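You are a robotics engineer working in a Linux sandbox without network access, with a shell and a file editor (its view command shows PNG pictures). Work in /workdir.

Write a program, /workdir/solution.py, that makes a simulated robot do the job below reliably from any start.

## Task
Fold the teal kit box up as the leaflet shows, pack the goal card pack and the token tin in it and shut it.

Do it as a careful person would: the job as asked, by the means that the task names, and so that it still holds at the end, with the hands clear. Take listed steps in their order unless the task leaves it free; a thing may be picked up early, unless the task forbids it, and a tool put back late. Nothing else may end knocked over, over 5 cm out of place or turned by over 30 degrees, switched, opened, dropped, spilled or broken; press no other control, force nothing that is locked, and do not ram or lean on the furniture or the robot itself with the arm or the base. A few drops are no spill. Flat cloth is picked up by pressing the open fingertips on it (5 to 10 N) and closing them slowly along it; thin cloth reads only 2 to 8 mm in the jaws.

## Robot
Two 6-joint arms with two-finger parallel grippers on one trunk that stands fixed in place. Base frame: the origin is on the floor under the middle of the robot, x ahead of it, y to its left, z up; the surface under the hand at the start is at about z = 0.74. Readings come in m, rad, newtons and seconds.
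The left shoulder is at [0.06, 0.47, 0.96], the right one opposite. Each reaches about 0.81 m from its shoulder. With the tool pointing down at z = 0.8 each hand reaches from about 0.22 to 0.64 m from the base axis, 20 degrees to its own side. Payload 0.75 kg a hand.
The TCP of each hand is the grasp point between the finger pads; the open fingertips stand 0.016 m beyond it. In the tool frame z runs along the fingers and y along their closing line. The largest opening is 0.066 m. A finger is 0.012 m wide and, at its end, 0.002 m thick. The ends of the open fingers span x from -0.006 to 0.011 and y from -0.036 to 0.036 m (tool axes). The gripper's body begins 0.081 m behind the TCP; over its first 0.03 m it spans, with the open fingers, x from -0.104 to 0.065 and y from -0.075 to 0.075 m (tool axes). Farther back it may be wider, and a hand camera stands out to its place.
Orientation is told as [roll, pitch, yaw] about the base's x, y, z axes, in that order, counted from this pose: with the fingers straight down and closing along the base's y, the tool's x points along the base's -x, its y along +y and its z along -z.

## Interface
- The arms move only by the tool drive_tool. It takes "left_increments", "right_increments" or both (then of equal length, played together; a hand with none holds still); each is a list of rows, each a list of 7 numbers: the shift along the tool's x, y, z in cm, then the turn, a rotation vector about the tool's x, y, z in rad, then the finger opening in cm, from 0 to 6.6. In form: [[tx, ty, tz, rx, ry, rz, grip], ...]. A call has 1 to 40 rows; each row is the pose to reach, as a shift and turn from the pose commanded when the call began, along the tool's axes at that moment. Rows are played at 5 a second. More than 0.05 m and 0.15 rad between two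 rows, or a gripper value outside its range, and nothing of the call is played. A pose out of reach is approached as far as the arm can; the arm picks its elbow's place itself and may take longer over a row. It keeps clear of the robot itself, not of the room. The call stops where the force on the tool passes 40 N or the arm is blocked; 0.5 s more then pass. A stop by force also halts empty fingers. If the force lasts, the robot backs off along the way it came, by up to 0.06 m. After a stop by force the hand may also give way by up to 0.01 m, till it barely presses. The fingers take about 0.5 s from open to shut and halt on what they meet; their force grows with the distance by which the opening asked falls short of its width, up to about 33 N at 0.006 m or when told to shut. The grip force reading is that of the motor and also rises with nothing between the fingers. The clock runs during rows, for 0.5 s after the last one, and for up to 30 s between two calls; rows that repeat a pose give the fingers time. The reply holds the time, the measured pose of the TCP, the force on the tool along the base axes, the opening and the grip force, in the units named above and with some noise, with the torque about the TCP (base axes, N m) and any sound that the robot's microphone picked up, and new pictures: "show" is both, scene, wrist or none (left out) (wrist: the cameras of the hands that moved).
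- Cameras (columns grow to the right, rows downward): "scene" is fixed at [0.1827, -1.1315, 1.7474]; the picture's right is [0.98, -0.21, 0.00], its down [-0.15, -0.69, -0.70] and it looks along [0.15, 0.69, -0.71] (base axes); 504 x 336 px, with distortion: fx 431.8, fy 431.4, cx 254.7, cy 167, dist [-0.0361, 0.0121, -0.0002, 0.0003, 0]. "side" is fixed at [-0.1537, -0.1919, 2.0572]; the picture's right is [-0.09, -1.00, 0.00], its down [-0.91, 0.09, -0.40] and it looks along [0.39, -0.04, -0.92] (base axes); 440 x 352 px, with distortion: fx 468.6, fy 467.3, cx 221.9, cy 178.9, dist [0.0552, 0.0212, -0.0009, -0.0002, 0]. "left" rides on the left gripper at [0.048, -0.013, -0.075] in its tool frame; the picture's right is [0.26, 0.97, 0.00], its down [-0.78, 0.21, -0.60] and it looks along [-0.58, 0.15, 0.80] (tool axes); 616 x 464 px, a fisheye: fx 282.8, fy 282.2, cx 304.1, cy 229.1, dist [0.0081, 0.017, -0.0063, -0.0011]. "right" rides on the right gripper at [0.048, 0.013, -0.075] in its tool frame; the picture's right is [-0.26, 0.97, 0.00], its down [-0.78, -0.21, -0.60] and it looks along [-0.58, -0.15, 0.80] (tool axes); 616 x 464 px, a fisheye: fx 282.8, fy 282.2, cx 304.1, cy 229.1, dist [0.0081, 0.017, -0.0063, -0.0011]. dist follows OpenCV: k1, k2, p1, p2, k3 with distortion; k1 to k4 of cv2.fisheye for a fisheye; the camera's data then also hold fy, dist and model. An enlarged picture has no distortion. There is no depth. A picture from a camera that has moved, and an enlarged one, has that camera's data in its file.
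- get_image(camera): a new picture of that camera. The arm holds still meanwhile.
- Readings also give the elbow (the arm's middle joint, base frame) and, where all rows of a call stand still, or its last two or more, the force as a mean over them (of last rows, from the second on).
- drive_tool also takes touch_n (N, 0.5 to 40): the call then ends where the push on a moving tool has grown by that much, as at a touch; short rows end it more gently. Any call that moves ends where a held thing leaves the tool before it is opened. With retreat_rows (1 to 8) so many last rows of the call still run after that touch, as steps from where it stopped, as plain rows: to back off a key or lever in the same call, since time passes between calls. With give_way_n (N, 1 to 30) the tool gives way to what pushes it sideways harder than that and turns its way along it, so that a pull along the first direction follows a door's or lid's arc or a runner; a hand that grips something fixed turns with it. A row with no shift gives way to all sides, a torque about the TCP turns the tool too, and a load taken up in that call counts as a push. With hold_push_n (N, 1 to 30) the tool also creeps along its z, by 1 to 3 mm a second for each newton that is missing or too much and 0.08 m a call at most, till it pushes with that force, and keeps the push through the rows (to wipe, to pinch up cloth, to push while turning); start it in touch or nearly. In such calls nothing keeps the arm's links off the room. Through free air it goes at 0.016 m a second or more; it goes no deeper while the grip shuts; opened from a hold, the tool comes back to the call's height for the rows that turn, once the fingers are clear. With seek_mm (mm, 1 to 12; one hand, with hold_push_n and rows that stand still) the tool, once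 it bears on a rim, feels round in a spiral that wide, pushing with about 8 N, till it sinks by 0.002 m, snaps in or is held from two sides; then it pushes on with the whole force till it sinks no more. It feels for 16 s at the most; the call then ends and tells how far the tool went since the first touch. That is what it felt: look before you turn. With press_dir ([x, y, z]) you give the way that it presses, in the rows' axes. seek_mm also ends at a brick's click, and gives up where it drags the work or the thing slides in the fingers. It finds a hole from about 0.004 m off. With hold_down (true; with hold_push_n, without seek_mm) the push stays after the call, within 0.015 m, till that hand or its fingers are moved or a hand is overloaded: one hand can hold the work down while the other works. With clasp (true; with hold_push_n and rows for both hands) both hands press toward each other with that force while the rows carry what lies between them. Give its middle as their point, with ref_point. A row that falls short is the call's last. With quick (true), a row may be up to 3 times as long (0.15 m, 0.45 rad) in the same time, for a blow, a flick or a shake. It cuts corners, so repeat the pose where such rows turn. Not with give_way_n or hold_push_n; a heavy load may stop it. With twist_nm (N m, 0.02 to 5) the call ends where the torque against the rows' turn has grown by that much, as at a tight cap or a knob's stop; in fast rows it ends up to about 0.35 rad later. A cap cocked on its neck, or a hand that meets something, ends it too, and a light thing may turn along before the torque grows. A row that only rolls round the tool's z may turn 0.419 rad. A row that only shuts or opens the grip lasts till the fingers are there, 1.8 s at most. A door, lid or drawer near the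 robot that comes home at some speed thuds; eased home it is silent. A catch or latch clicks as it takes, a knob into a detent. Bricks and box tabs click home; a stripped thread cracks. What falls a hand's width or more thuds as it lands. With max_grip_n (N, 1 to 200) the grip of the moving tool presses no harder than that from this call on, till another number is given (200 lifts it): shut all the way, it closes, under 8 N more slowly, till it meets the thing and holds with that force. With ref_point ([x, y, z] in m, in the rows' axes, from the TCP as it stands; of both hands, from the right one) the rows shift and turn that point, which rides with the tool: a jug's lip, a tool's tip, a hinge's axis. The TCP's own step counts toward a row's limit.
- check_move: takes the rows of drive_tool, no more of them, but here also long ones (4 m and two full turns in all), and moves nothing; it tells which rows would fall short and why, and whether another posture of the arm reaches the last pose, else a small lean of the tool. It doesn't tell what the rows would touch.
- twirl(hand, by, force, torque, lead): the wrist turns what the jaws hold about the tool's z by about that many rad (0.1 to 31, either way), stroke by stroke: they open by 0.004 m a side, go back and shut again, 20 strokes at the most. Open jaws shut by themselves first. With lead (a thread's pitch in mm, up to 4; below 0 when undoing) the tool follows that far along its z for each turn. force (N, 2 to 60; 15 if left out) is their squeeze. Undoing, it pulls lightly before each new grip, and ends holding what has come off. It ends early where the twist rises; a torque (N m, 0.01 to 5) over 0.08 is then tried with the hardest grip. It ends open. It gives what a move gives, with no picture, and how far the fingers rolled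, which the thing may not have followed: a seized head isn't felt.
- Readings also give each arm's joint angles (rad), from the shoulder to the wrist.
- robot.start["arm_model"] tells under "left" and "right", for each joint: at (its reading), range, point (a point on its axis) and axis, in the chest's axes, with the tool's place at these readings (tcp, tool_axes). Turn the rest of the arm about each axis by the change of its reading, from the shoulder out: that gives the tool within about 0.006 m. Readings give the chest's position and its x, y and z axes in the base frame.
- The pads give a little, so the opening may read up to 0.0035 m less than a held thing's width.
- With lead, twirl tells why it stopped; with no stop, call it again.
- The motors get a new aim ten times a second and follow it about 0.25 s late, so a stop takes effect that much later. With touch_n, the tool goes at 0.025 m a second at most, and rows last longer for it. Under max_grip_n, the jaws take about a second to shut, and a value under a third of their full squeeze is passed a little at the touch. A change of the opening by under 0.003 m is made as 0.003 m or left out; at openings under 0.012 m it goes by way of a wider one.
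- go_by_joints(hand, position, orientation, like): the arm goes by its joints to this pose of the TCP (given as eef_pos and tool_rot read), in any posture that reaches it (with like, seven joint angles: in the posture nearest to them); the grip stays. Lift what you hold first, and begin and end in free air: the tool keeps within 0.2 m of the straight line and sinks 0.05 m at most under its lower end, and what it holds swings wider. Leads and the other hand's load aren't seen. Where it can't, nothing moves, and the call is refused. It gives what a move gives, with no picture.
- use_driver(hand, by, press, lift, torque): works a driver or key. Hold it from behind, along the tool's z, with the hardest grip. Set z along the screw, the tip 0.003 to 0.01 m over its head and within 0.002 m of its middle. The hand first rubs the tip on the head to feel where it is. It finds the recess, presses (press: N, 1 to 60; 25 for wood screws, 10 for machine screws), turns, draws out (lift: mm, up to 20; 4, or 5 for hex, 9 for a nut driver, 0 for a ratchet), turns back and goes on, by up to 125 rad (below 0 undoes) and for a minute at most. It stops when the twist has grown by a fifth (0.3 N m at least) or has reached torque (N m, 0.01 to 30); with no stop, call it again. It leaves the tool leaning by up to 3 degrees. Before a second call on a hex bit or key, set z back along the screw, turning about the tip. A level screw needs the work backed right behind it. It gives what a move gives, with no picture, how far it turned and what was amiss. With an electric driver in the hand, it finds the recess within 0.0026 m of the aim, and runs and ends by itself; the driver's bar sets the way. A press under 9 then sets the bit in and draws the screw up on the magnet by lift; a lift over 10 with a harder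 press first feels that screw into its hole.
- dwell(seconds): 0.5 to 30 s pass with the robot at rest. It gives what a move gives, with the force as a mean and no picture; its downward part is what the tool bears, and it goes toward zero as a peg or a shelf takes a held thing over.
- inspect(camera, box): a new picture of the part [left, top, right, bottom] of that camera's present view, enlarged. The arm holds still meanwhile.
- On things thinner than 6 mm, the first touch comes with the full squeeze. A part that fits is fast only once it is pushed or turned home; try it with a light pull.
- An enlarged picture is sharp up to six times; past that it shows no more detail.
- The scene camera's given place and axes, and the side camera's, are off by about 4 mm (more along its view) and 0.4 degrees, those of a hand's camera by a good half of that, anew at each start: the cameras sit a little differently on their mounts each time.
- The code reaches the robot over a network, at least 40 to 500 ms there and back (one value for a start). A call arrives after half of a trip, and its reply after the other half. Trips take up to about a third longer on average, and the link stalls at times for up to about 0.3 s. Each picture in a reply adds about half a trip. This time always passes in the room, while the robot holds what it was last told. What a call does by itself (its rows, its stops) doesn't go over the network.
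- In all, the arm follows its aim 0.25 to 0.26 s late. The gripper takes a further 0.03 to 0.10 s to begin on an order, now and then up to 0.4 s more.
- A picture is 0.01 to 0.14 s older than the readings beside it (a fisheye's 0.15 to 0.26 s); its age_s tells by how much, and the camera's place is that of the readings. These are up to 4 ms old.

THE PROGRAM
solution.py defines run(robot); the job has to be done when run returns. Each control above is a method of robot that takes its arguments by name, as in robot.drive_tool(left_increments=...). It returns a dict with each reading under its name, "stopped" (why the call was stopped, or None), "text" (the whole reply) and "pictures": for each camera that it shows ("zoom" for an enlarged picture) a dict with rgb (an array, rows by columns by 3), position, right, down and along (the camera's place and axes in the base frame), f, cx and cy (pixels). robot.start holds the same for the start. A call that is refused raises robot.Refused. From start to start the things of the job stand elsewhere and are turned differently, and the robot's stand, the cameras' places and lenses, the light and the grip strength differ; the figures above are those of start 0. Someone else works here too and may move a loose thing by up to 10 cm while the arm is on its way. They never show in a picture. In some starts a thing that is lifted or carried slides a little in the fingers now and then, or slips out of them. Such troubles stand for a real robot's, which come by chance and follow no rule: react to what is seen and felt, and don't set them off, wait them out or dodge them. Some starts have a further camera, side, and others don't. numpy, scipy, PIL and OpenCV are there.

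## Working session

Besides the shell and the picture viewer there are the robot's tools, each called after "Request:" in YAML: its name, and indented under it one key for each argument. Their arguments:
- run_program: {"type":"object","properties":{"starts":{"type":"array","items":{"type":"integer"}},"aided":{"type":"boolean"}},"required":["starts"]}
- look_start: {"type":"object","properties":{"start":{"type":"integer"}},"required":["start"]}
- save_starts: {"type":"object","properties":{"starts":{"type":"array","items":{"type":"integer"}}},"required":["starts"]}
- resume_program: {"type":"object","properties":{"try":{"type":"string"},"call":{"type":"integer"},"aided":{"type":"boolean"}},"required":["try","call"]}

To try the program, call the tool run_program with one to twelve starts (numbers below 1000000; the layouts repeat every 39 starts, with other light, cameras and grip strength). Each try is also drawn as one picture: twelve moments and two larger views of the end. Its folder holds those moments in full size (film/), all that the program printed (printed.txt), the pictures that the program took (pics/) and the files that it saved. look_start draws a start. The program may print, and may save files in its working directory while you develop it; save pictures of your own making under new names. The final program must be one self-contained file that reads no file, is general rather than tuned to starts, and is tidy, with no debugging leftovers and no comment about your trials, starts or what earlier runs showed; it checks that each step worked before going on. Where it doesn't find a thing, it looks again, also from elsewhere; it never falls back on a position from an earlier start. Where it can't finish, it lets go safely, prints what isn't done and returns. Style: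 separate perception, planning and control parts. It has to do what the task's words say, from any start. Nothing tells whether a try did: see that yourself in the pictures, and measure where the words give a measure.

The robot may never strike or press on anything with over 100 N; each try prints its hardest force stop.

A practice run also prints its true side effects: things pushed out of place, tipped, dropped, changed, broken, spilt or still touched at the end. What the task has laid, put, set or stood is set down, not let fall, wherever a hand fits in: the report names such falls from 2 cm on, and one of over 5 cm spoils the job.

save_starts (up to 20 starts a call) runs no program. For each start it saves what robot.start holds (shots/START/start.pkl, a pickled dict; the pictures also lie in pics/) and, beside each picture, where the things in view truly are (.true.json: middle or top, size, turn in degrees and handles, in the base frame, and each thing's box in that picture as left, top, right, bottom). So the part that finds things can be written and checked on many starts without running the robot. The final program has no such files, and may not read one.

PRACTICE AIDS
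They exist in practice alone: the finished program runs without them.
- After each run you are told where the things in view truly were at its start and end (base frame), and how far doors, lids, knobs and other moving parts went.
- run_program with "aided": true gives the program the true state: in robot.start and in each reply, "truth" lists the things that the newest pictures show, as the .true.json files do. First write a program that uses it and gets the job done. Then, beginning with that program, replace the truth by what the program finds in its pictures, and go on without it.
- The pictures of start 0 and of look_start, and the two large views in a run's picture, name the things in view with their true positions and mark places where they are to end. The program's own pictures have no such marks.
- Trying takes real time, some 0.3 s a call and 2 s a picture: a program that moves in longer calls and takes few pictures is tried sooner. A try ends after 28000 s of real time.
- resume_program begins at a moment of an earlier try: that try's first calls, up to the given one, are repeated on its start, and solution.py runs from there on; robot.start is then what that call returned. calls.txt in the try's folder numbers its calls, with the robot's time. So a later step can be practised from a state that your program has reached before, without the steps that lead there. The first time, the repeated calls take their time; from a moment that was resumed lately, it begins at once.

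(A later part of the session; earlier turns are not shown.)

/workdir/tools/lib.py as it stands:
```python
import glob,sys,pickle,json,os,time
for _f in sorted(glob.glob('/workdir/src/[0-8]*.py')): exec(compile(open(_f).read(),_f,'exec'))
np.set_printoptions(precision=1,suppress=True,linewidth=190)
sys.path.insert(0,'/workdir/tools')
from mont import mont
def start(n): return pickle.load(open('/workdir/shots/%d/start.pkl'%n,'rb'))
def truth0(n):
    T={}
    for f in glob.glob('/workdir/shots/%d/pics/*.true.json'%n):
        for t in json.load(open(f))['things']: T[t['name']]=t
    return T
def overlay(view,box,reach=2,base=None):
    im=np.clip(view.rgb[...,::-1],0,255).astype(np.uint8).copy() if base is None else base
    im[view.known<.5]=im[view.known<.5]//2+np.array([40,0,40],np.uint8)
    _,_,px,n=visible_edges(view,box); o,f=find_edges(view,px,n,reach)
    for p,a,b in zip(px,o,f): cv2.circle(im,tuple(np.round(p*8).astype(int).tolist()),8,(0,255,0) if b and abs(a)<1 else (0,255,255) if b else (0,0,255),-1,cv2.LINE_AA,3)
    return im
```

```bash
cd /workdir && cat dev/arm2.py dev/model.py dev/chain.py; cat tools/lay.py tools/mont.py tools/last.sh; ls runs | tr '\n' ' '; ls -la runs/046_start0
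```

```text
from arm0 import *
import os,copy,time,sys,model
DRY=os.getcwd()=='/tmp/dry'
np.set_printoptions(precision=1,suppress=True,linewidth=170)
CAL0={'left':np.array([0.35,0.07,-0.07,-0.97,0.07,-0.41])*D,'right':np.array([-0.99,0.82,-1.04,1.05,2.01,0.67])*D}
KP=np.array([43,265,227,10.4,37,10.4])*1.3
L,Rt='left','right'
def att(head,lean=0,side=0):
    return Rz(head*D)@Rx(side*D)@Ry(-lean*D)@R0
class W:
    """waypoint: tool point pt (mm, tool) at place (mm, box), attitude R (box), grip mm, force F (N, box), v mm/row, w rad/row"""
    def __init__(s,at=None,R=None,pt=None,g=None,F=None,v=20,w=0.08,n=1): s.at,s.R,s.pt,s.g,s.F,s.v,s.w,s.n=at,R,pt,g,F,v,w,n
class Exp(Bot):
    def __init__(s,robot,cal=CAL0):
        super().__init__(robot); s.cal=cal; s.sg={h:np.zeros(6) for h in s.kin}; s.qd={}; s.des={}; s.T={}; s.ref={}
        s.lpt={h:np.array([3.,0,16]) for h in s.kin}; s.load={h:np.zeros(3) for h in s.kin}; s.states={}; s.t0=time.time()
        s.truth(robot.start); s.resumed=None
        if os.path.exists('/workdir/dev/state.pkl') and robot.start['t']>1:
            st=pickle.load(open('/workdir/dev/state.pkl','rb')); k=min(st,key=lambda t:abs(t-robot.start['t'])); print('resume',k,robot.start['t']); s.__dict__.update(copy.deepcopy(st[k])); s.states={t:v for t,v in st.items() if t<=k}
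        else: s.setbox()
    def rec(s,r,tag): super().rec(r,tag); s.truth(r)
    def mark(s,name=''):
        s.resumed=name
        s.states[s.last['t']]=copy.deepcopy({k:getattr(s,k) for k in('cmd','grip','sg','qd','des','ref','T','c','Rb','load','lpt','resumed')}); pickle.dump(s.states,open('state.pkl','wb')); print('mark',name,s.last['t'],'wall %.0f'%(time.time()-s.t0))
    def truth(s,r):
        for t in r.get('truth',[]): s.T[t['name'].replace('teal kit box ','')]=t
    def setbox(s):
        b=s.T['teal kit box']; s.c=np.array([*b['centre'][:2],0.74]); yaw=b['yaw']*D
        s.Rb=Rz(yaw)
    def ang(s,*names):
        b=s.T['teal kit box']; now={t['name'].replace('teal kit box ','') for t in s.last.get('truth',[])}
        d=s.Rb.T@(np.array(b['centre'])-s.c)*1000
        return ' '.join('%s=%s%s'%(''.join(w[0] for w in n.split()),s.T.get(n,{}).get('now'),'' if n in now else '?') for n in names)+' box %d %d %d y%d t%d'%(*d.round(),b['yaw'],b['tilt'])
    def err(s,h,q,F,pt):
        p,R,J,P=s.kin[h].fk(q,True); hand=p-R[:,2]*0.12
        M=np.array([np.cross(hand-P[j],[0,0,-1])@J[3:,j] for j in range(6)])
        sag=np.array([0,0.04,0.032,0.12,0.15,0])*M
        fr=np.array([0.0017,0.002+0.028*abs(M[1]),0.0075,0.003,0.003,0.003])
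        return sag-fr*s.sg[h]-J.T@np.r_[F,np.cross(R@pt/1000,F)]/KP
    def true(s,h): return s.kin[h].fk(s.q(h)+s.cal[h])
    def tip(s,h,pt=None):
        p,R=s.true(h); return s.Rb.T@(p+R@np.array(s.lpt[h] if pt is None else pt)/1000-s.c)*1000
    def aim(s,h,pt=None):
        p,R=s.des[h]; return s.Rb.T@(p+R@np.array(s.lpt[h] if pt is None else pt)/1000-s.c)*1000
    def init(s,h,p,R,like=None):
        s.joints(h,p,R); s.qd[h]=s.kin[h].ik(p,R,s.q(h)); s.des[h]=s.kin[h].fk(s.qd[h]+s.cal[h]); s.ref[h]=s.qd[h].copy(); s.load[h]=np.zeros(3)
    def plan(s,h,ways):
        out=[]; p0,Rc=s.des[h]; g=s.grip[h]; F0=s.load[h]; pt=s.lpt[h]
        for k in ways:
            pt=pt if k.pt is None else np.array(k.pt,float); a=p0+Rc@pt/1000
            R=Rc if k.R is None else s.Rb@k.R; b=a if k.at is None else s.c+s.Rb@np.array(k.at,float)/1000
            F=F0 if k.F is None else s.Rb@np.array(k.F,float); g=g if k.g is None else k.g/1000; d=logr(Rc.T@R)
            n=int(max(k.n,np.ceil(max(np.linalg.norm(b-a)*1000/k.v,np.linalg.norm(d)/k.w,np.linalg.norm((F-F0)*[1,1,.5])/3.5)-1e-6)))
            k.used=n
            for i in range(1,n+1):
                t=i/n; Ri=Rc@rv(d*t); out.append((a+(b-a)*t-Ri@pt/1000,Ri,g,F0+(F-F0)*t,pt))
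            p0,Rc,F0=out[-1][0],R,F
        return out
    def move(s,**kw):
        ways={h:kw.pop(h) for h in list(kw) if h in s.kin}; paths={h:s.plan(h,w) for h,w in ways.items()}
        if len(ways)==2 and len(ways[L])==len(ways[Rt]):
            for a,b in zip(ways[L],ways[Rt]): a.n=b.n=max(a.used,b.used)
            paths={h:s.plan(h,w) for h,w in ways.items()}
        n=max(map(len,paths.values())); C={}; sing=None
        if DRY: s.check(paths,n)
        else: s.save()
        for h,path in paths.items():
            path=path+[path[-1]]*(n-len(path)); K=s.kin[h]; C[h]=[]; q=s.qd[h]
            for p,R,g,F,pt in path:
                q=K.ik(p,R,q+s.cal[h])-s.cal[h]
                assert np.linalg.norm(K.fk(q+s.cal[h])[0]-p)<1e-3 and q[2]>0.1 and (q>K.rng[:,0]+.03).all() and (q<K.rng[:,1]-.03).all(),('reach',h,p*1000,q/D)
                m=np.abs(q-s.ref[h])>0.002; s.sg[h]=np.where(m,np.sign(q-s.ref[h]),s.sg[h]); s.ref[h]=np.where(m,q,s.ref[h])
                C[h].append((*K.fk(q-s.err(h,q,F,pt)),g))
                if DRY and abs(q[4])<12*D: sing=round(q[4]/D)
            s.qd[h]=q; s.des[h]=path[-1][:2]; s.load[h]=F; s.lpt[h]=pt
        if sing is not None: print('   CLEAR singular',s.last['t'],sing)
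        for i in range(0,n,40):
            r=s.rows({h:c[i:i+40] for h,c in C.items()},**(kw if i+40>=n else {}))
            ex=[l for l in r['text'].split('\n') if (':' not in l[:45] or l.startswith('stopped') or 'heard' in l) and 'allow a turn' not in l and l]
            if r['stopped'] or ex: print('!!',r['t'],str(r['stopped'])[:70],str(ex)[:150])
            if r['stopped']: raise SystemExit
        return r
    def check(s,paths,n):
        m={}
        for i in sorted(set(range(0,n,2))|{n-1}):
            X={}
            for h in s.des:
                p,R,g=(paths[h][min(i,len(paths[h])-1)][:3] if h in paths else (*s.des[h],s.grip[h])); X[h]={k:P@R.T+p*1000 for k,P in model.hand(g*1000).items()}
            A={h:np.vstack(list(x.values())) for h,x in X.items()}; d={'hands':model.cKDTree(A[L]).query(A[Rt][::2],distance_upper_bound=40)[0].min()}
            for h in paths:
                P=A[h]; d[h[0]+'-plate']=np.hypot(np.maximum(P[:,0]-170,0),np.maximum(np.abs(P[:,2]-811.5)-21.5,0)).min(); d[h[0]+'-table']=X[h]['body'][:,2].min()-740
                T=model.frames(getattr(s,'angles',{})); Y=(X[h]['body']-s.c*1000)@s.Rb
                for k in T: d[h[0]+'-'+k]=model.pdist(Y,T,k)
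            for k,v in d.items(): m[k]=min(m.get(k,99),v)
            if d['hands']<12 and d['hands']==m['hands']:
                dd,ii=model.cKDTree(A[L]).query(A[Rt][::2]); j=dd.argmin(); loc=lambda h,x: ((x-(paths[h][min(i,len(paths[h])-1)][0] if h in paths else s.des[h][0])*1000)@(paths[h][min(i,len(paths[h])-1)][1] if h in paths else s.des[h][1])).round()
                where='row %d/%d left %s right %s'%(i,n,loc(L,A[L][ii[j]]),loc(Rt,A[Rt][::2][j]))
        bad={k:round(v) for k,v in m.items() if v<12}
        new=bad!=getattr(s,'bad',None); s.bad=bad
        if bad and new: print('   CLEAR %.1f'%s.last['t'],bad,where if 'hands' in bad else '')
    def missing(s,h):
        p,R,J,_=s.kin[h].fk(s.qd[h],True); Jp=J[:3]+np.cross(J[3:].T,R@s.lpt[h]/1000).T
        if DRY: return np.zeros(3)
        return s.Rb.T@np.linalg.solve((Jp/KP)@Jp.T+np.eye(3)*3e-4,s.Rb@(s.aim(h)-s.tip(h))/1000)
    def go(s,h,*ways,**kw): return s.move(**{h:list(ways)},**kw)
    def look(s,r): s.truth(r); s.last=dict(s.last,truth=r.get('truth',[])); return r
    def zoom(s,cam,uvw,half):
        p=load_pic('/workdir/shots/0/pics/000_%s.png'%cam)
        c=proj(p,s.c+s.Rb@np.array(uvw)/1000); return s.look(s.r.inspect(camera=cam,box=[int(c[0]-half*1.3),int(c[1]-half),int(c[0]+half*1.3),int(c[1]+half)]))
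    def pic(s,cam): return s.look(s.r.get_image(camera=cam))
    def st(s,tag,hs,*names):
        print(tag,*['%s %s e%s F%s'%(h[0],s.tip(h),s.tip(h)-s.aim(h),np.round(-s.Rb.T@s.last[h+'_force']).astype(int)) for h in hs],s.ang(*names))
from base import *
from scipy.spatial import cKDTree
HT=1.35
def _mir(P): return [(-u,v) for u,v in P[::-1]]
def _sym(P): return P+_mir(P)
# name: parent, hinge point (u,v), outward direction, outline (mm, flat, counter-clockwise)
PAN={'floor':(None,None,None,_sym([(84,-71.6),(84,71.6)])),
 'front wall':('floor',(0,-71.6),(0,-1),_sym([(84,-114.7),(84,-71.6)])),
 'wall top':('front wall',(0,-114.7),(0,-1),_sym([(81.5,-121.4),(81.5,-114.7)])),
 'inner wall':('wall top',(0,-121.4),(0,-1),_sym([(78.5,-162),(81.5,-121.4)])),
 'back wall':('floor',(0,71.6),(0,1),_sym([(84,71.6),(84,114.7)])),
 'lid':('back wall',(0,114.7),(0,1),_sym([(79.7,114.7),(79.7,247.6)])),
 'lid flap':('lid',(0,247.6),(0,1),_sym([(74.5,247.6),(63,282)]))}
for n,s in(('right',1),('left',-1)):
    f=(lambda P:P) if s>0 else _mir
    PAN[n+' side']=('floor',(84*s,0),(s,0),f([(84,-68.2),(127.2,-68.2),(127.2,68.2),(84,68.2)]))
    PAN[n+' front ear']=(n+' side',(0,-68.2),(0,-1),f([(86.8,-123.5),(115,-123.5),(125,-107),(125,-68.2),(86.8,-68.2)]))
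    PAN[n+' back ear']=(n+' side',(0,68.2),(0,1),f([(86.8,68.2),(125,68.2),(125,100),(115,117.5),(86.8,117.5)]))
    PAN[n+' lid wing']=('lid',(79.6*s,0),(s,0),f([(79.6,120.5),(88,123),(98,131),(108,144),(114.5,158),(114.5,227),(79.6,240.5)]))
def frames(ang):
    Q=Rx(-ang.get('rock',0)*D); p=np.array([0,114.7,0]); T={'floor':(Q,p-Q@p)}
    for n,(par,hp,o,_) in PAN.items():
        if par:
            R,t=T[par]; Q=rv(np.array([o[1],-o[0],0.])*ang.get(n,0)*D); p=np.array([*hp,HT]); T[n]=(R@Q,t+R@(p-Q@p))
    return T
def _hull(A,B,n=3.):
    A,B=np.array(A,float),np.array(B,float); out=[]
    for t in np.linspace(0,1,int(np.linalg.norm(A.mean(0)-B.mean(0))/n)+2):
        P=A+(B-A)*t
        for i in range(4):
            a,b=P[i],P[(i+1)%4]; k=int(np.linalg.norm(a-b)/n)+1; out+=[a+(b-a)*j/k for j in range(k)]
    return np.array(out)
def _q(x0,x1,y0,y1,z): return [(x0,y0,z),(x1,y0,z),(x1,y1,z),(x0,y1,z)]
FING=np.vstack([_hull(_q(-3,9,0,2,16),_q(-26,30,6,25,-48)),_hull(_q(-26,30,6,25,-48),_q(-19,19,7,25,-74),5)])
BODY=np.vstack([_hull(_q(-15,21,-75,75,-74),_q(-15,21,-75,75,-98),6),_hull(_q(43,65,-24,24,-70),_q(20,65,-24,24,-92),6),_hull(_q(-40,13,-25,25,-86),_q(-40,13,-25,25,-133),8),_hull(_q(-110,-95,-25,25,-97),_q(-110,-40,-25,25,-137),8),_hull(_q(-33,33,-33,33,-133),_q(-33,33,-33,33,-220),10)])
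def hand(w): return {'f+':FING+[0,w/2,0],'f-':FING*[1,-1,1]-[0,w/2,0],'body':BODY}
def pdist(X,T,n):
    R,t=T[n]; Y=(X-t)@R; P=np.array(PAN[n][3],float); E=np.roll(P,-1,0)-P; N=np.c_[E[:,1],-E[:,0]]/np.linalg.norm(E,axis=1)[:,None]
    d=(Y[:,:2]@N.T-(P*N).sum(1)).max(1); z=np.abs(Y[:,2]-HT)-HT
    return np.where((d<0)&(z<0),np.maximum(d,z),np.hypot(np.maximum(d,0),np.maximum(z,0))).min()
def draw(ang,hands,view,size=420,scale=0.9,ctr=(0,40,50)):
    """orthographic sketch; view=(azimuth, elevation); hands: list of (p mm, R, w) in the box frame"""
    a,e=view[0]*D,view[1]*D; d=np.array([np.cos(a)*np.cos(e),np.sin(a)*np.cos(e),np.sin(e)]); r=np.array([-np.sin(a),np.cos(a),0]); up=np.cross(d,r)
    px=lambda X: np.round(np.c_[(X-ctr)@r,-(X-ctr)@up]*scale+size/2).astype(np.int32)
    im=np.full((size,size,3),255,np.uint8); T=frames(ang)
    for n,(R,t) in T.items():
        P=np.c_[PAN[n][3],np.full(len(PAN[n][3]),HT)]@R.T+t; cv2.polylines(im,[px(P)],True,(130,130,0),1,cv2.LINE_AA)
    for (p,R,w),c in zip(hands,((0,0,200),(200,0,0))):
        q=px(np.vstack(list(hand(w).values()))@R.T+p); ok=((q>=0)&(q<size)).all(1); im[q[ok,1],q[ok,0]]=c
    return im
"""quasi-static chain of elastic-plastic creases pushed by one frictionless point"""
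import numpy as np
D=np.pi/180
def ang_of(e,p0=0.):
    p=max(p0,(e-22.5)/0.481); return e+p,p
def chain(Ls,ks,r,F,p0,stop=None):
    th=np.zeros(len(Ls)); ps=np.array(p0,float); lens=list(Ls[:-1])+[r]
    for i in range(len(Ls)-1,-1,-1):
        rel=np.r_[0,np.cumsum(th[i+1:])]; M=F*sum(l*np.cos((rel[-1]-a)*D) for l,a in zip(lens[i:],rel))
        th[i],ps[i]=ang_of(M/ks[i],p0[i])
        if stop and th[i]>stop[i]: th[i]=stop[i]
    a=np.cumsum(th)*D; return th,ps,np.array([np.dot(lens,np.cos(a)),np.dot(lens,np.sin(a))])
if __name__=='__main__':
    np.set_printoptions(precision=1,suppress=True)
    for F in np.arange(.1,.8,.06): print('lid %.2f'%F,*chain([43.1,132.9,34.4],[3.7,3.5,3.3],14,F,[0,0,0]))
    for F in np.arange(.4,6,.4): print('front %.2f'%F,*chain([43.1,6.7,40.6],[3.7,3.6,3.6],28,F,[0,0,0],[90,180,180]))
import sys,json,glob; sys.path.insert(0,'/workdir/dev')
from base import *
for n in range(20):
    T={}
    for f in glob.glob('shots/%d/pics/*.true.json'%n):
        for t in json.load(open(f))['things']: T[t['name']]=t
    st=pickle.load(open('shots/%d/start.pkl'%n,'rb'))
    f=lambda k: '%4d %4d %4d'%(T[k]['centre'][0]*1000,T[k]['centre'][1]*1000,T[k]['yaw']) if k in T else '   -    -    -'
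    print('%2d'%n,'box',f('teal kit box'),'pack',f('goal card pack'),'tin',f('token tin')[:9],'leaf',f('box leaflet'),T['teal kit box']['foot_top_z'][0],[round(x*1000) for k in('teal kit box','goal card pack','token tin') if k in T for x in T[k]['size']],np.round(np.array(st['left_eef_pos']+st['right_eef_pos'])*100).astype(int).tolist())
import sys,cv2,numpy as np
def mont(files,cols,scale=1.0,out='view/m.png',labels=None):
    ims=[cv2.imread(f) if isinstance(f,str) else f for f in files]
    ims=[cv2.resize(i,None,fx=scale,fy=scale,interpolation=cv2.INTER_AREA if scale<1 else cv2.INTER_CUBIC) for i in ims]
    h=max(i.shape[0] for i in ims); w=max(i.shape[1] for i in ims)
    rows=(len(ims)+cols-1)//cols
    M=np.zeros((rows*h,cols*w,3),np.uint8)
    for k,i in enumerate(ims):
        r,c=divmod(k,cols); M[r*h:r*h+i.shape[0],c*w:c*w+i.shape[1]]=i
        lab=labels[k] if labels else (files[k].split('/')[-1][:-4] if isinstance(files[k],str) else str(k))
        cv2.putText(M,lab,(c*w+3,r*h+14),0,0.45,(0,0,0),3);cv2.putText(M,lab,(c*w+3,r*h+14),0,0.45,(0,255,255),1)
    cv2.imwrite(out,M)
if __name__=='__main__':
    mont(sys.argv[4:],int(sys.argv[2]),float(sys.argv[3]),sys.argv[1])
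#!/bin/bash
d=$(ls -d /workdir/runs/* | tail -1); cat $d/out.txt; tail -5 $d/printed.txt
002_start0 003_start0 004_start0 005_start0 006_start0 007_start0 008_start0 009_start0 010_start0 011_start0 012_start0 013_start0 014_start0 015_start0 016_start0 017_start0 018_start0 019_start0 020_start0 021_start0 022_start0 023_start0 024_start0 025_start0 026_start0 027_start0 028_start0 029_start0 030_start0 031_start0 032_start0 033_start0 034_start0 035_start0 036_start0 037_start0 038_start0 039_start0 040_start0 041_start0 042_start0 043_start0 044_start0 045_start0 046_start0 047_start0 047_start12 047_start15 047_start16 047_start18 047_start2 047_start5 047_start6 047_start9 total 1516
drwxr-xr-x  4 agent agent    4096 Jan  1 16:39 .
drwxr-xr-x 56 agent agent    4096 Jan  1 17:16 ..
-rw-r--r--  1 agent agent    6298 Jan  1  1970 calls.txt
drwxr-xr-x  2 agent agent    4096 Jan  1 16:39 film
-rw-r--r--  1 agent agent 1245515 Jan  1  1970 film.png
-rw-r--r--  1 agent agent  141370 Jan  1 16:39 log.pkl
-rw-r--r--  1 agent agent    4462 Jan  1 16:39 out.txt
drwxr-xr-x  2 agent agent    4096 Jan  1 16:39 pics
-rw-r--r--  1 agent agent       0 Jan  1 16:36 printed.txt
-rw-r--r--  1 agent agent     260 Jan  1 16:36 solution.py
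-rw-r--r--  1 agent agent  121773 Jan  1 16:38 state.pkl
```

View /workdir/start0/pics/000_side.png

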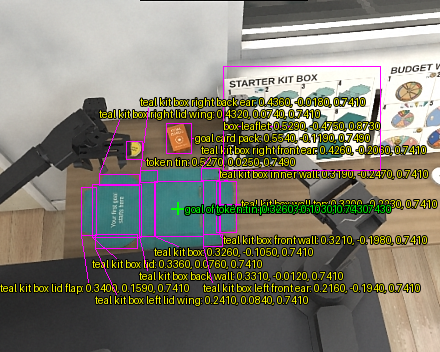

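View /workdir/start0/pics/000_scene.png

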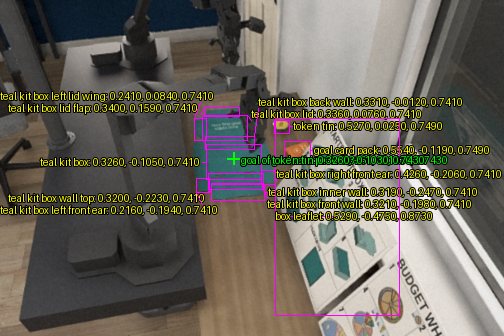

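```bash
cd /workdir && python tools/lay.py; cat runs/046_start0/out.txt | cut -c1-230; cat runs/046_start0/solution.py
```

```text
 0 box  326 -105   -3 pack  554 -119  -78 tin  527   25 leaf  529 -475  -90 0.74 [168, 143, 3, 56, 86, 19, 54, 54, 19] [35, 5, 102, 35, -28, 98]
 1 box  288  -27  -25 pack  555 -123 -167 tin  516  104 leaf    -    -    - 0.74 [168, 143, 3, 56, 86, 19, 54, 54, 19] [38, 18, 97, 36, -22, 101]
 2 box  320   34  -37 pack  571 -126  -87 tin  547   -4 leaf    -    -    - 0.74 [168, 143, 3, 56, 86, 19, 54, 54, 19] [33, 13, 104, 39, -14, 97]
 3 box  329    3  -13 pack  513  -21 -144 tin  527  134 leaf    -    -    - 0.74 [168, 143, 3, 56, 86, 19, 54, 54, 19] [39, 15, 97, 39, -14, 97]
 4 box  291   11   30 pack  482  -78    2 tin  456  125 leaf    -    -    - 0.74 [168, 143, 3, 56, 86, 19, 54, 54, 19] [33, 13, 99, 34, -11, 102]
 5 box  251   18  -11 pack  485  -62  -56 tin  443   92 leaf    -    -    - 0.74 [168, 143, 3, 56, 86, 19, 54, 54, 19] [36, 22, 101, 27, -9, 106]
 6 box  328 -173   25 pack  624 -110 -146 tin  584   71 leaf    -    -    - 0.74 [168, 143, 3, 56, 86, 19, 54, 54, 19] [28, 6, 106, 36, -30, 105]
 7 box  387  -99   33 pack  629  -67 -169 tin  546   45 leaf  582 -512  -89 0.74 [168, 143, 3, 56, 86, 19, 54, 54, 19] [35, 69, 99, 41, -28, 105]
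 8 box  263   -8    6 pack  476  -55   15 tin  463  113 leaf    -    -    - 0.74 [168, 143, 3, 56, 86, 19, 54, 54, 19] [31, 17, 106, 33, -13, 99]
 9 box  279  116   17 pack  518   20 -123 tin  437  200 leaf    -    -    - 0.74 [168, 143, 3, 56, 86, 19, 54, 54, 19] [41, 30, 106, 35, 0, 98]
10 box  309   82   16 pack  504  -24 -100 tin  524   87 leaf    -    -    - 0.74 [168, 143, 3, 56, 86, 19, 54, 54, 19] [36, 21, 99, 28, -9, 107]
11 box  345  -57   25 pack  598  -99   -1 tin  567   51 leaf    -    -    - 0.74 [168, 143, 3, 56, 86, 19, 54, 54, 19] [33, 13, 102, 32, -14, 104]
12 box  435    3   23 pack  624  149 -155 tin  620  -99 leaf    -    -    - 0.74 [168, 143, 3, 56, 86, 19, 54, 54, 19] [41, 23, 97, 33, -71, 103]
13 box  318  -37   -9 pack  572   99   31 tin  529  -65 leaf  525 -456  -90 0.74 [168, 143, 3, 56, 86, 19, 54, 54, 19] [32, 14, 104, 41, -22, 98]
14 box  290  -21  -39 pack  545   61  -17 tin  529  213 leaf    -    -    - 0.74 [168, 143, 3, 56, 86, 19, 54, 54, 19] [45, 29, 100, 28, -6, 106]
15 box  303  -32   12 pack  526  -70   84 tin  477  193 leaf    -    -    - 0.74 [168, 143, 3, 56, 86, 19, 54, 54, 19] [37, 19, 97, 32, -14, 99]
16 box  263   -2   32 pack  485   20  -40 tin  480  189 leaf  477 -369  -92 0.74 [168, 143, 3, 56, 86, 19, 54, 54, 19] [47, 32, 97, 34, -7, 99]
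17 box  353  -72  -14 pack  563 -149  -30 tin  609  -46 leaf    -    -    - 0.74 [168, 143, 3, 56, 86, 19, 54, 54, 19] [28, 8, 106, 35, -22, 105]
18 box  330 -159   16 pack  601 -222 -164 tin  567 -105 leaf    -    -    - 0.74 [168, 143, 3, 56, 86, 19, 54, 54, 19] [35, -1, 98, 38, -34, 106]
19 box  282   93    2 pack  522   83  146 tin  578  197 leaf    -    -    - 0.74 [168, 143, 3, 56, 86, 19, 54, 54, 19] [41, 32, 98, 29, -1, 104]
resume 529.5 529.5
(60, 38, 46) l [ 1.2 86.4 99.4] e[ 1.2 -1.   3. ] F[ 0 -1  4] r [  2.1 -67.8  44.8] e[ 5.  -3.7 -1.2] F[  2   8 -17] l=39.1 bw=60.2 llw=93.4 rlw=86.7 lf=61.9 box 0 1 1 y-1 t0
(85, 50, 38) l [-0.1 35.2 85.7] e[-0.1 -0.8 -1.2] F[ 4 -6 -3] r [  2.1 -67.8  44.8] e[ 5.  -3.7 -1.2] F[  2   8 -17] l=49.5 bw=85.7 llw=93.4 rlw=86.7 lf=61.9 box 0 1 1 y-1 t0
(90, 56, 35) l [ 0.6 25.  77.6] e[ 0.6  0.2 -1.3] F[ 5 -6 -3] r [  2.1 -67.8  44.8] e[ 5.  -3.7 -1.2] F[  2   7 -16] l=56.1 bw=89.8 llw=93.4 rlw=86.7 lf=61.9 box 0 1 1 y-1 t0
span l [ 0.4 20.1 73.9] e[ 0.4  1.  -1.1] F[  5 -11  -9] r [  2.7 -68.5  44.3] e[ 5.6 -4.4 -1.7] F[  2   7 -18] l=60.1 bw=90.7 llw=93.4 rlw=86.7 lf=61.9 box 0 1 1 y-1 t0
mark s1 543.0 wall 14
ready res [0. 0. 0.] [0. 0. 0.] l [ 2.9 19.9 73.7] e[ 2.9  0.8 -1.3] F[ 2 -3 -5] r [ -0.4 -93.2  71.7] e[-0.4  1.8  1.7] F[0 0 5] l=60.1 bw=90.7 llw=93.4 rlw=86.7 lf=61.9 box 2 0 1 y-2 t0
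mark r 546.4 wall 19
push -76 res [-0.7  0.9  1. ] [0.2 0.8 0. ] l [ 2.1 19.4 73.7] e[ 2.1  0.3 -1.3] F[ 2 -5 -6] r [  0.6 -78.8  67. ] e[ 0.6 -2.8 -1. ] F[ 4  7 -1] l=60.1 bw=90.6 llw=93.4 rlw=86.7 lf=65.7 box 2 0 1 y-2 t0
push -69 res [-1.6  2.1  2. ] [-0.4  0.6  2. ] l [ 3.1 18.9 74.5] e[ 3.1 -0.2 -0.6] F[ 2 -7 -6] r [  1.2 -71.1  60.1] e[ 1.2 -2.1 -2.9] F[4 9 0] l=59.6 bw=90.6 llw=93.4 rlw=86.7 lf=84.1 box 3 0 1 y-1 t0
push -62 res [-2.1  2.9  1.8] [-0.6 -0.1  1.8] l [ 2.7 17.8 77.1] e[ 2.7 -1.3  2.1] F[ 1 -6 -7] r [ -0.  -59.9  60.1] e[-0.   2.1  1.1] F[4 7 0] l=56.7 bw=90.6 llw=93.4 rlw=86.7 lf=107.7 box 2 -4 1 y-2 t0
push -55 res [-2.1  3.2  1.3] [-0.5 -1.2  1. ] l [ 1.5 16.4 77.7] e[ 1.5 -2.7  2.6] F[-1 -4 -4] r [ -2.2 -49.9  58.6] e[-2.2  5.1  2.6] F[ 4  8 -2] l=56.5 bw=90.6 llw=93.4 rlw=86.7 lf=125.4 box 0 -5 1 y-2 t0
push -55 res [-2.   3.3  1. ] [-0.5 -2.7  1.1] l [ 0.8 16.6 76.9] e[ 0.8 -2.5  1.9] F[-2 -2 -4] r [ -2.8 -49.7  57.5] e[-2.8  5.3  1.5] F[ 3  4 -2] l=57.9 bw=89.8 llw=93.4 rlw=86.7 lf=125.6 box 0 -5 1 y-2 t0
lid 67 res [-1.8  2.9 -0.7] [-0.8 -3.7  1.2] l [ 0.6 15.7 74.2] e[ 0.6 -1.4  4. ] F[ 3 -6 -9] r [ -1.5 -50.3  52.3] e[-1.5  4.7  1.3] F[1 3 0] l=61.3 bw=89.2 llw=93.4 rlw=86.7 lf=126.6 box 0 -5 1 y-2 t0
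lid 72 res [-1.6  2.6  0.1] [-0.3 -3.4  2. ] l [-1.  17.  62.5] e[-1.   1.7 -2.7] F[ 2 -6 -7] r [ -2.4 -57.   48. ] e[-2.4 -1.  -2. ] F[0 1 0] l=75.0 bw=85.8 llw=93.4 rlw=86.7 lf=123.8 box -1 -4 1 y-2 t0
lid 77 res [-0.8  1.  -0.3] [-0.1 -2.7  3. ] l [-1.7 16.8 58.4] e[-1.7  3.3 -1.9] F[  4 -11 -13] r [ -0.8 -59.9  47.2] e[-0.8 -2.9 -2.8] F[1 4 2] l=78.9 bw=85.9 llw=93.3 rlw=86.7 lf=120.5 box -1 -3 1 y-2 t0
lid 81 res [-0.2 -0.1 -1.2] [-0.3 -1.6  3.7] l [-1.  13.5 56.7] e[-1.   1.1  0.5] F[  4 -10 -15] r [  0.6 -65.5  44.7] e[ 0.6 -4.5 -5.3] F[-6 -4 12] l=79.0 bw=88.9 llw=93.3 rlw=86.7 lf=118.1 box -1 -3 1 y-2 t0
86 res [-0.2 -0.1 -1.2] [-0.3 -1.6  3.7] l [-1.6 16.1 42.9] e[-1.6  5.1 -8.1] F[ 4 -4 -6] r [ -1.3 -73.7  53. ] e[-1.3  1.3 -0. ] F[-6 -5  4] l=94.0 bw=87.7 llw=93.3 rlw=87.4 lf=85.7 box -2 1 1 y-2 t0
out res [-0.2 -0.1 -1.2] [-0.3 -1.6  3.7] l [-1.7 16.6 41.7] e[-1.7  5.6 -9.4] F[ 3 -3 -5] r [ -0.3 -45.   84.8] e[-0.3  0.  -0.2] F[ 5  5 -2] l=95.4 bw=87.5 llw=93.3 rlw=87.5 lf=84.3 box -2 1 1 y-2 t0
mark t1 560.5 wall 43
press res [-0.2 -0.1 -1.2] [-0.3 -1.6  3.7] l [-1.4 16.5 42.1] e[-1.4  5.4 -9. ] F[ 2 -3 -6] r [ -4.8 -49.2  39. ] e[-4.8 -4.2 -7. ] F[-1 -2 -6] l=95.4 bw=87.5 llw=93.3 rlw=87.5 lf=84.3 box -2 1 1 y-2 t0
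left off res [-0.2 -0.1 -1.2] [-0.3 -1.6  3.7] l [  1.7 100.6 171.9] e[ 1.7 -0.4  0.8] F[-6  5  2] r [ -4.9 -49.7  38.5] e[-4.9 -4.7 -7.5] F[ 0 -1 -7] l=95.4 bw=87.5 llw=93.3 rlw=87.5 lf=84.3 box -2 1 1 y-2 t0
free res [-0.2 -0.1 -1.2] [-0.3 -1.6  3.7] l [  0.6 101.8 171.7] e[0.6 0.8 0.6] F[-5  5  2] r [   1.5 -119.9  129.5] e[ 1.5  0.1 -0.5] F[-5 -5  3] l=95.4 bw=87.5 llw=93.3 rlw=87.5 lf=84.3 box -2 1 1 y-2 t0
later res [-0.2 -0.1 -1.2] [-0.3 -1.6  3.7] l [  0.8 103.  173.5] e[0.8 2.  2.5] F[-2  2  2] r [   0.1 -120.5  130.5] e[ 0.1 -0.5  0.5] F[-2 -2  3] l=95.4 bw=87.5 llw=93.3 rlw=87.5 lf=84.3 box -2 1 1 y-2 t0
later res [-0.2 -0.1 -1.2] [-0.3 -1.6  3.7] l [  0.8 102.9 175. ] e[0.8 1.9 3.9] F[-1  2  1] r [  -0.3 -120.9  131.1] e[-0.3 -0.9  1.1] F[-2 -1  2] l=95.4 bw=87.5 llw=93.3 rlw=87.5 lf=84.3 box -2 1 1 y-2 t0
later res [-0.2 -0.1 -1.2] [-0.3 -1.6  3.7] l [  0.9 102.8 176. ] e[0.9 1.8 4.9] F[-2  1  1] r [  -0.1 -120.7  132. ] e[-0.1 -0.7  2. ] F[-1 -1  1] l=95.4 bw=87.5 llw=93.3 rlw=87.5 lf=84.3 box -2 1 1 y-2 t0
import sys; sys.path.insert(0,'/workdir/dev')
from steps import *
def run(robot):
    sys.stdout=open('out.txt','w',buffering=1); b=Exp(robot); b.angles={'lid':24,**TRAY,'left lid wing':90,'right lid wing':90,'lid flap':62}
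    shut2(b); b.mark('s1'); tuck(b)
```

```bash
cd /workdir && ls view | head -80; ls runs/002_start0/pics | head -20; cat shots/0/pics/000_side.true.json | python -c "
import json,sys
d=json.load(sys.stdin)
for t in d['things']: print({k:v for k,v in t.items() if k not in ('box',)})
print([k for k in d])" | cut -c1-420
```

```text
a.png
b.png
m.png
m2.png
m31.png
m32.png
m34.png
m35.png
m36.png
s0.png
000_left.json
000_left.png
000_right.json
000_right.png
000_scene.json
000_scene.png
000_side.json
000_side.png
001_zoom.json
001_zoom.png
002_zoom.json
002_zoom.png
003_zoom.json
003_zoom.png
004_zoom.json
004_zoom.png
005_zoom.json
005_zoom.png
006_zoom.json
006_zoom.png
{'name': 'teal kit box', 'centre': [0.326, -0.105, 0.741], 'size': [0.168, 0.143, 0.003], 'yaw': -3.0, 'tilt': 0, 'foot_top_z': [0.74, 0.743]}
{'name': 'goal card pack', 'centre': [0.554, -0.119, 0.749], 'size': [0.056, 0.086, 0.019], 'yaw': -78.0, 'tilt': 0, 'foot_top_z': [0.74, 0.759]}
{'name': 'teal kit box inside', 'top': [0.326, -0.103, 0.743], 'size': [0.141, 0.106], 'yaw': -3.0}
{'name': 'token tin', 'centre': [0.527, 0.025, 0.749], 'size': [0.054, 0.054, 0.019], 'yaw': -111.0, 'tilt': 0, 'foot_top_z': [0.74, 0.759]}
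{'name': 'teal kit box inner wall', 'centre': [0.319, -0.247, 0.741], 'handles': [[0.318, -0.26, 0.741]], 'moves': 'turns', 'axis': [-1.0, 0.05, 0.0], 'pivot': [0.32, -0.226, 0.741], 'now': 0.0, 'shut_open': [90.0, 0.0]}
{'name': 'teal kit box wall top', 'centre': [0.32, -0.223, 0.741], 'moves': 'turns', 'axis': [-1.0, 0.05, 0.0], 'pivot': [0.32, -0.219, 0.741], 'now': -0.0, 'shut_open': [90.0, 0.0]}
{'name': 'teal kit box front wall', 'centre': [0.321, -0.198, 0.741], 'moves': 'turns', 'axis': [-1.0, 0.05, 0.0], 'pivot': [0.322, -0.176, 0.741], 'now': -0.0, 'shut_open': [90.0, 0.0]}
{'name': 'teal kit box right front ear', 'centre': [0.426, -0.206, 0.741], 'handles': [[0.421, -0.226, 0.741]], 'moves': 'turns', 'axis': [-1.0, 0.05, 0.0], 'pivot': [0.429, -0.179, 0.741], 'now': -0.0, 'shut_open': [90.0, 0.0]}
{'name': 'teal kit box lid', 'centre': [0.336, 0.076, 0.741], 'moves': 'turns', 'axis': [1.0, -0.05, 0.0], 'pivot': [0.332, 0.009, 0.741], 'now': 0.0, 'shut_open': [90.0, 0.0]}
{'name': 'teal kit box back wall', 'centre': [0.331, -0.012, 0.741], 'moves': 'turns', 'axis': [1.0, -0.05, 0.0], 'pivot': [0.33, -0.033, 0.741], 'now': -0.0, 'shut_open': [90.0, 0.0]}
{'name': 'teal kit box left front ear', 'centre': [0.216, -0.194, 0.741], 'handles': [[0.224, -0.216, 0.741]], 'moves': 'turns', 'axis': [-1.0, 0.05, 0.0], 'pivot': [0.216, -0.167, 0.741], 'now': -0.0, 'shut_open': [90.0, 0.0]}
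{'name': 'teal kit box right lid wing', 'centre': [0.432, 0.074, 0.741], 'handles': [[0.443, 0.083, 0.741]], 'moves': 'turns', 'axis': [-0.05, -1.0, 0.0], 'pivot': [0.415, 0.072, 0.741], 'now': 0.0, 'shut_open': [90.0, 0.0]}
{'name': 'box leaflet', 'centre': [0.529, -0.475, 0.873], 'size': [0.42, 0.193, 0.265], 'yaw': -90.0, 'tilt': 0, 'foot_top_z': [0.74, 1.005]}
{'name': 'teal kit box right back ear', 'centre': [0.436, -0.018, 0.741], 'handles': [[0.433, 0.0, 0.741]], 'moves': 'turns', 'axis': [1.0, -0.05, 0.0], 'pivot': [0.436, -0.043, 0.741], 'now': 0.0, 'shut_open': [90.0, 0.0]}
{'name': 'teal kit box lid flap', 'centre': [0.34, 0.159, 0.741], 'handles': [[0.341, 0.169, 0.741]], 'moves': 'turns', 'axis': [1.0, -0.05, 0.0], 'pivot': [0.339, 0.142, 0.741], 'now': 0.0, 'shut_open': [90.0, 0.0]}
{'name': 'teal kit box left lid wing', 'centre': [0.241, 0.084, 0.741], 'handles': [[0.23, 0.094, 0.741]], 'moves': 'turns', 'axis': [0.05, 1.0, 0.0], 'pivot': [0.257, 0.08, 0.741], 'now': 0.0, 'shut_open': [90.0, 0.0]}
['time_s', 'things']
```

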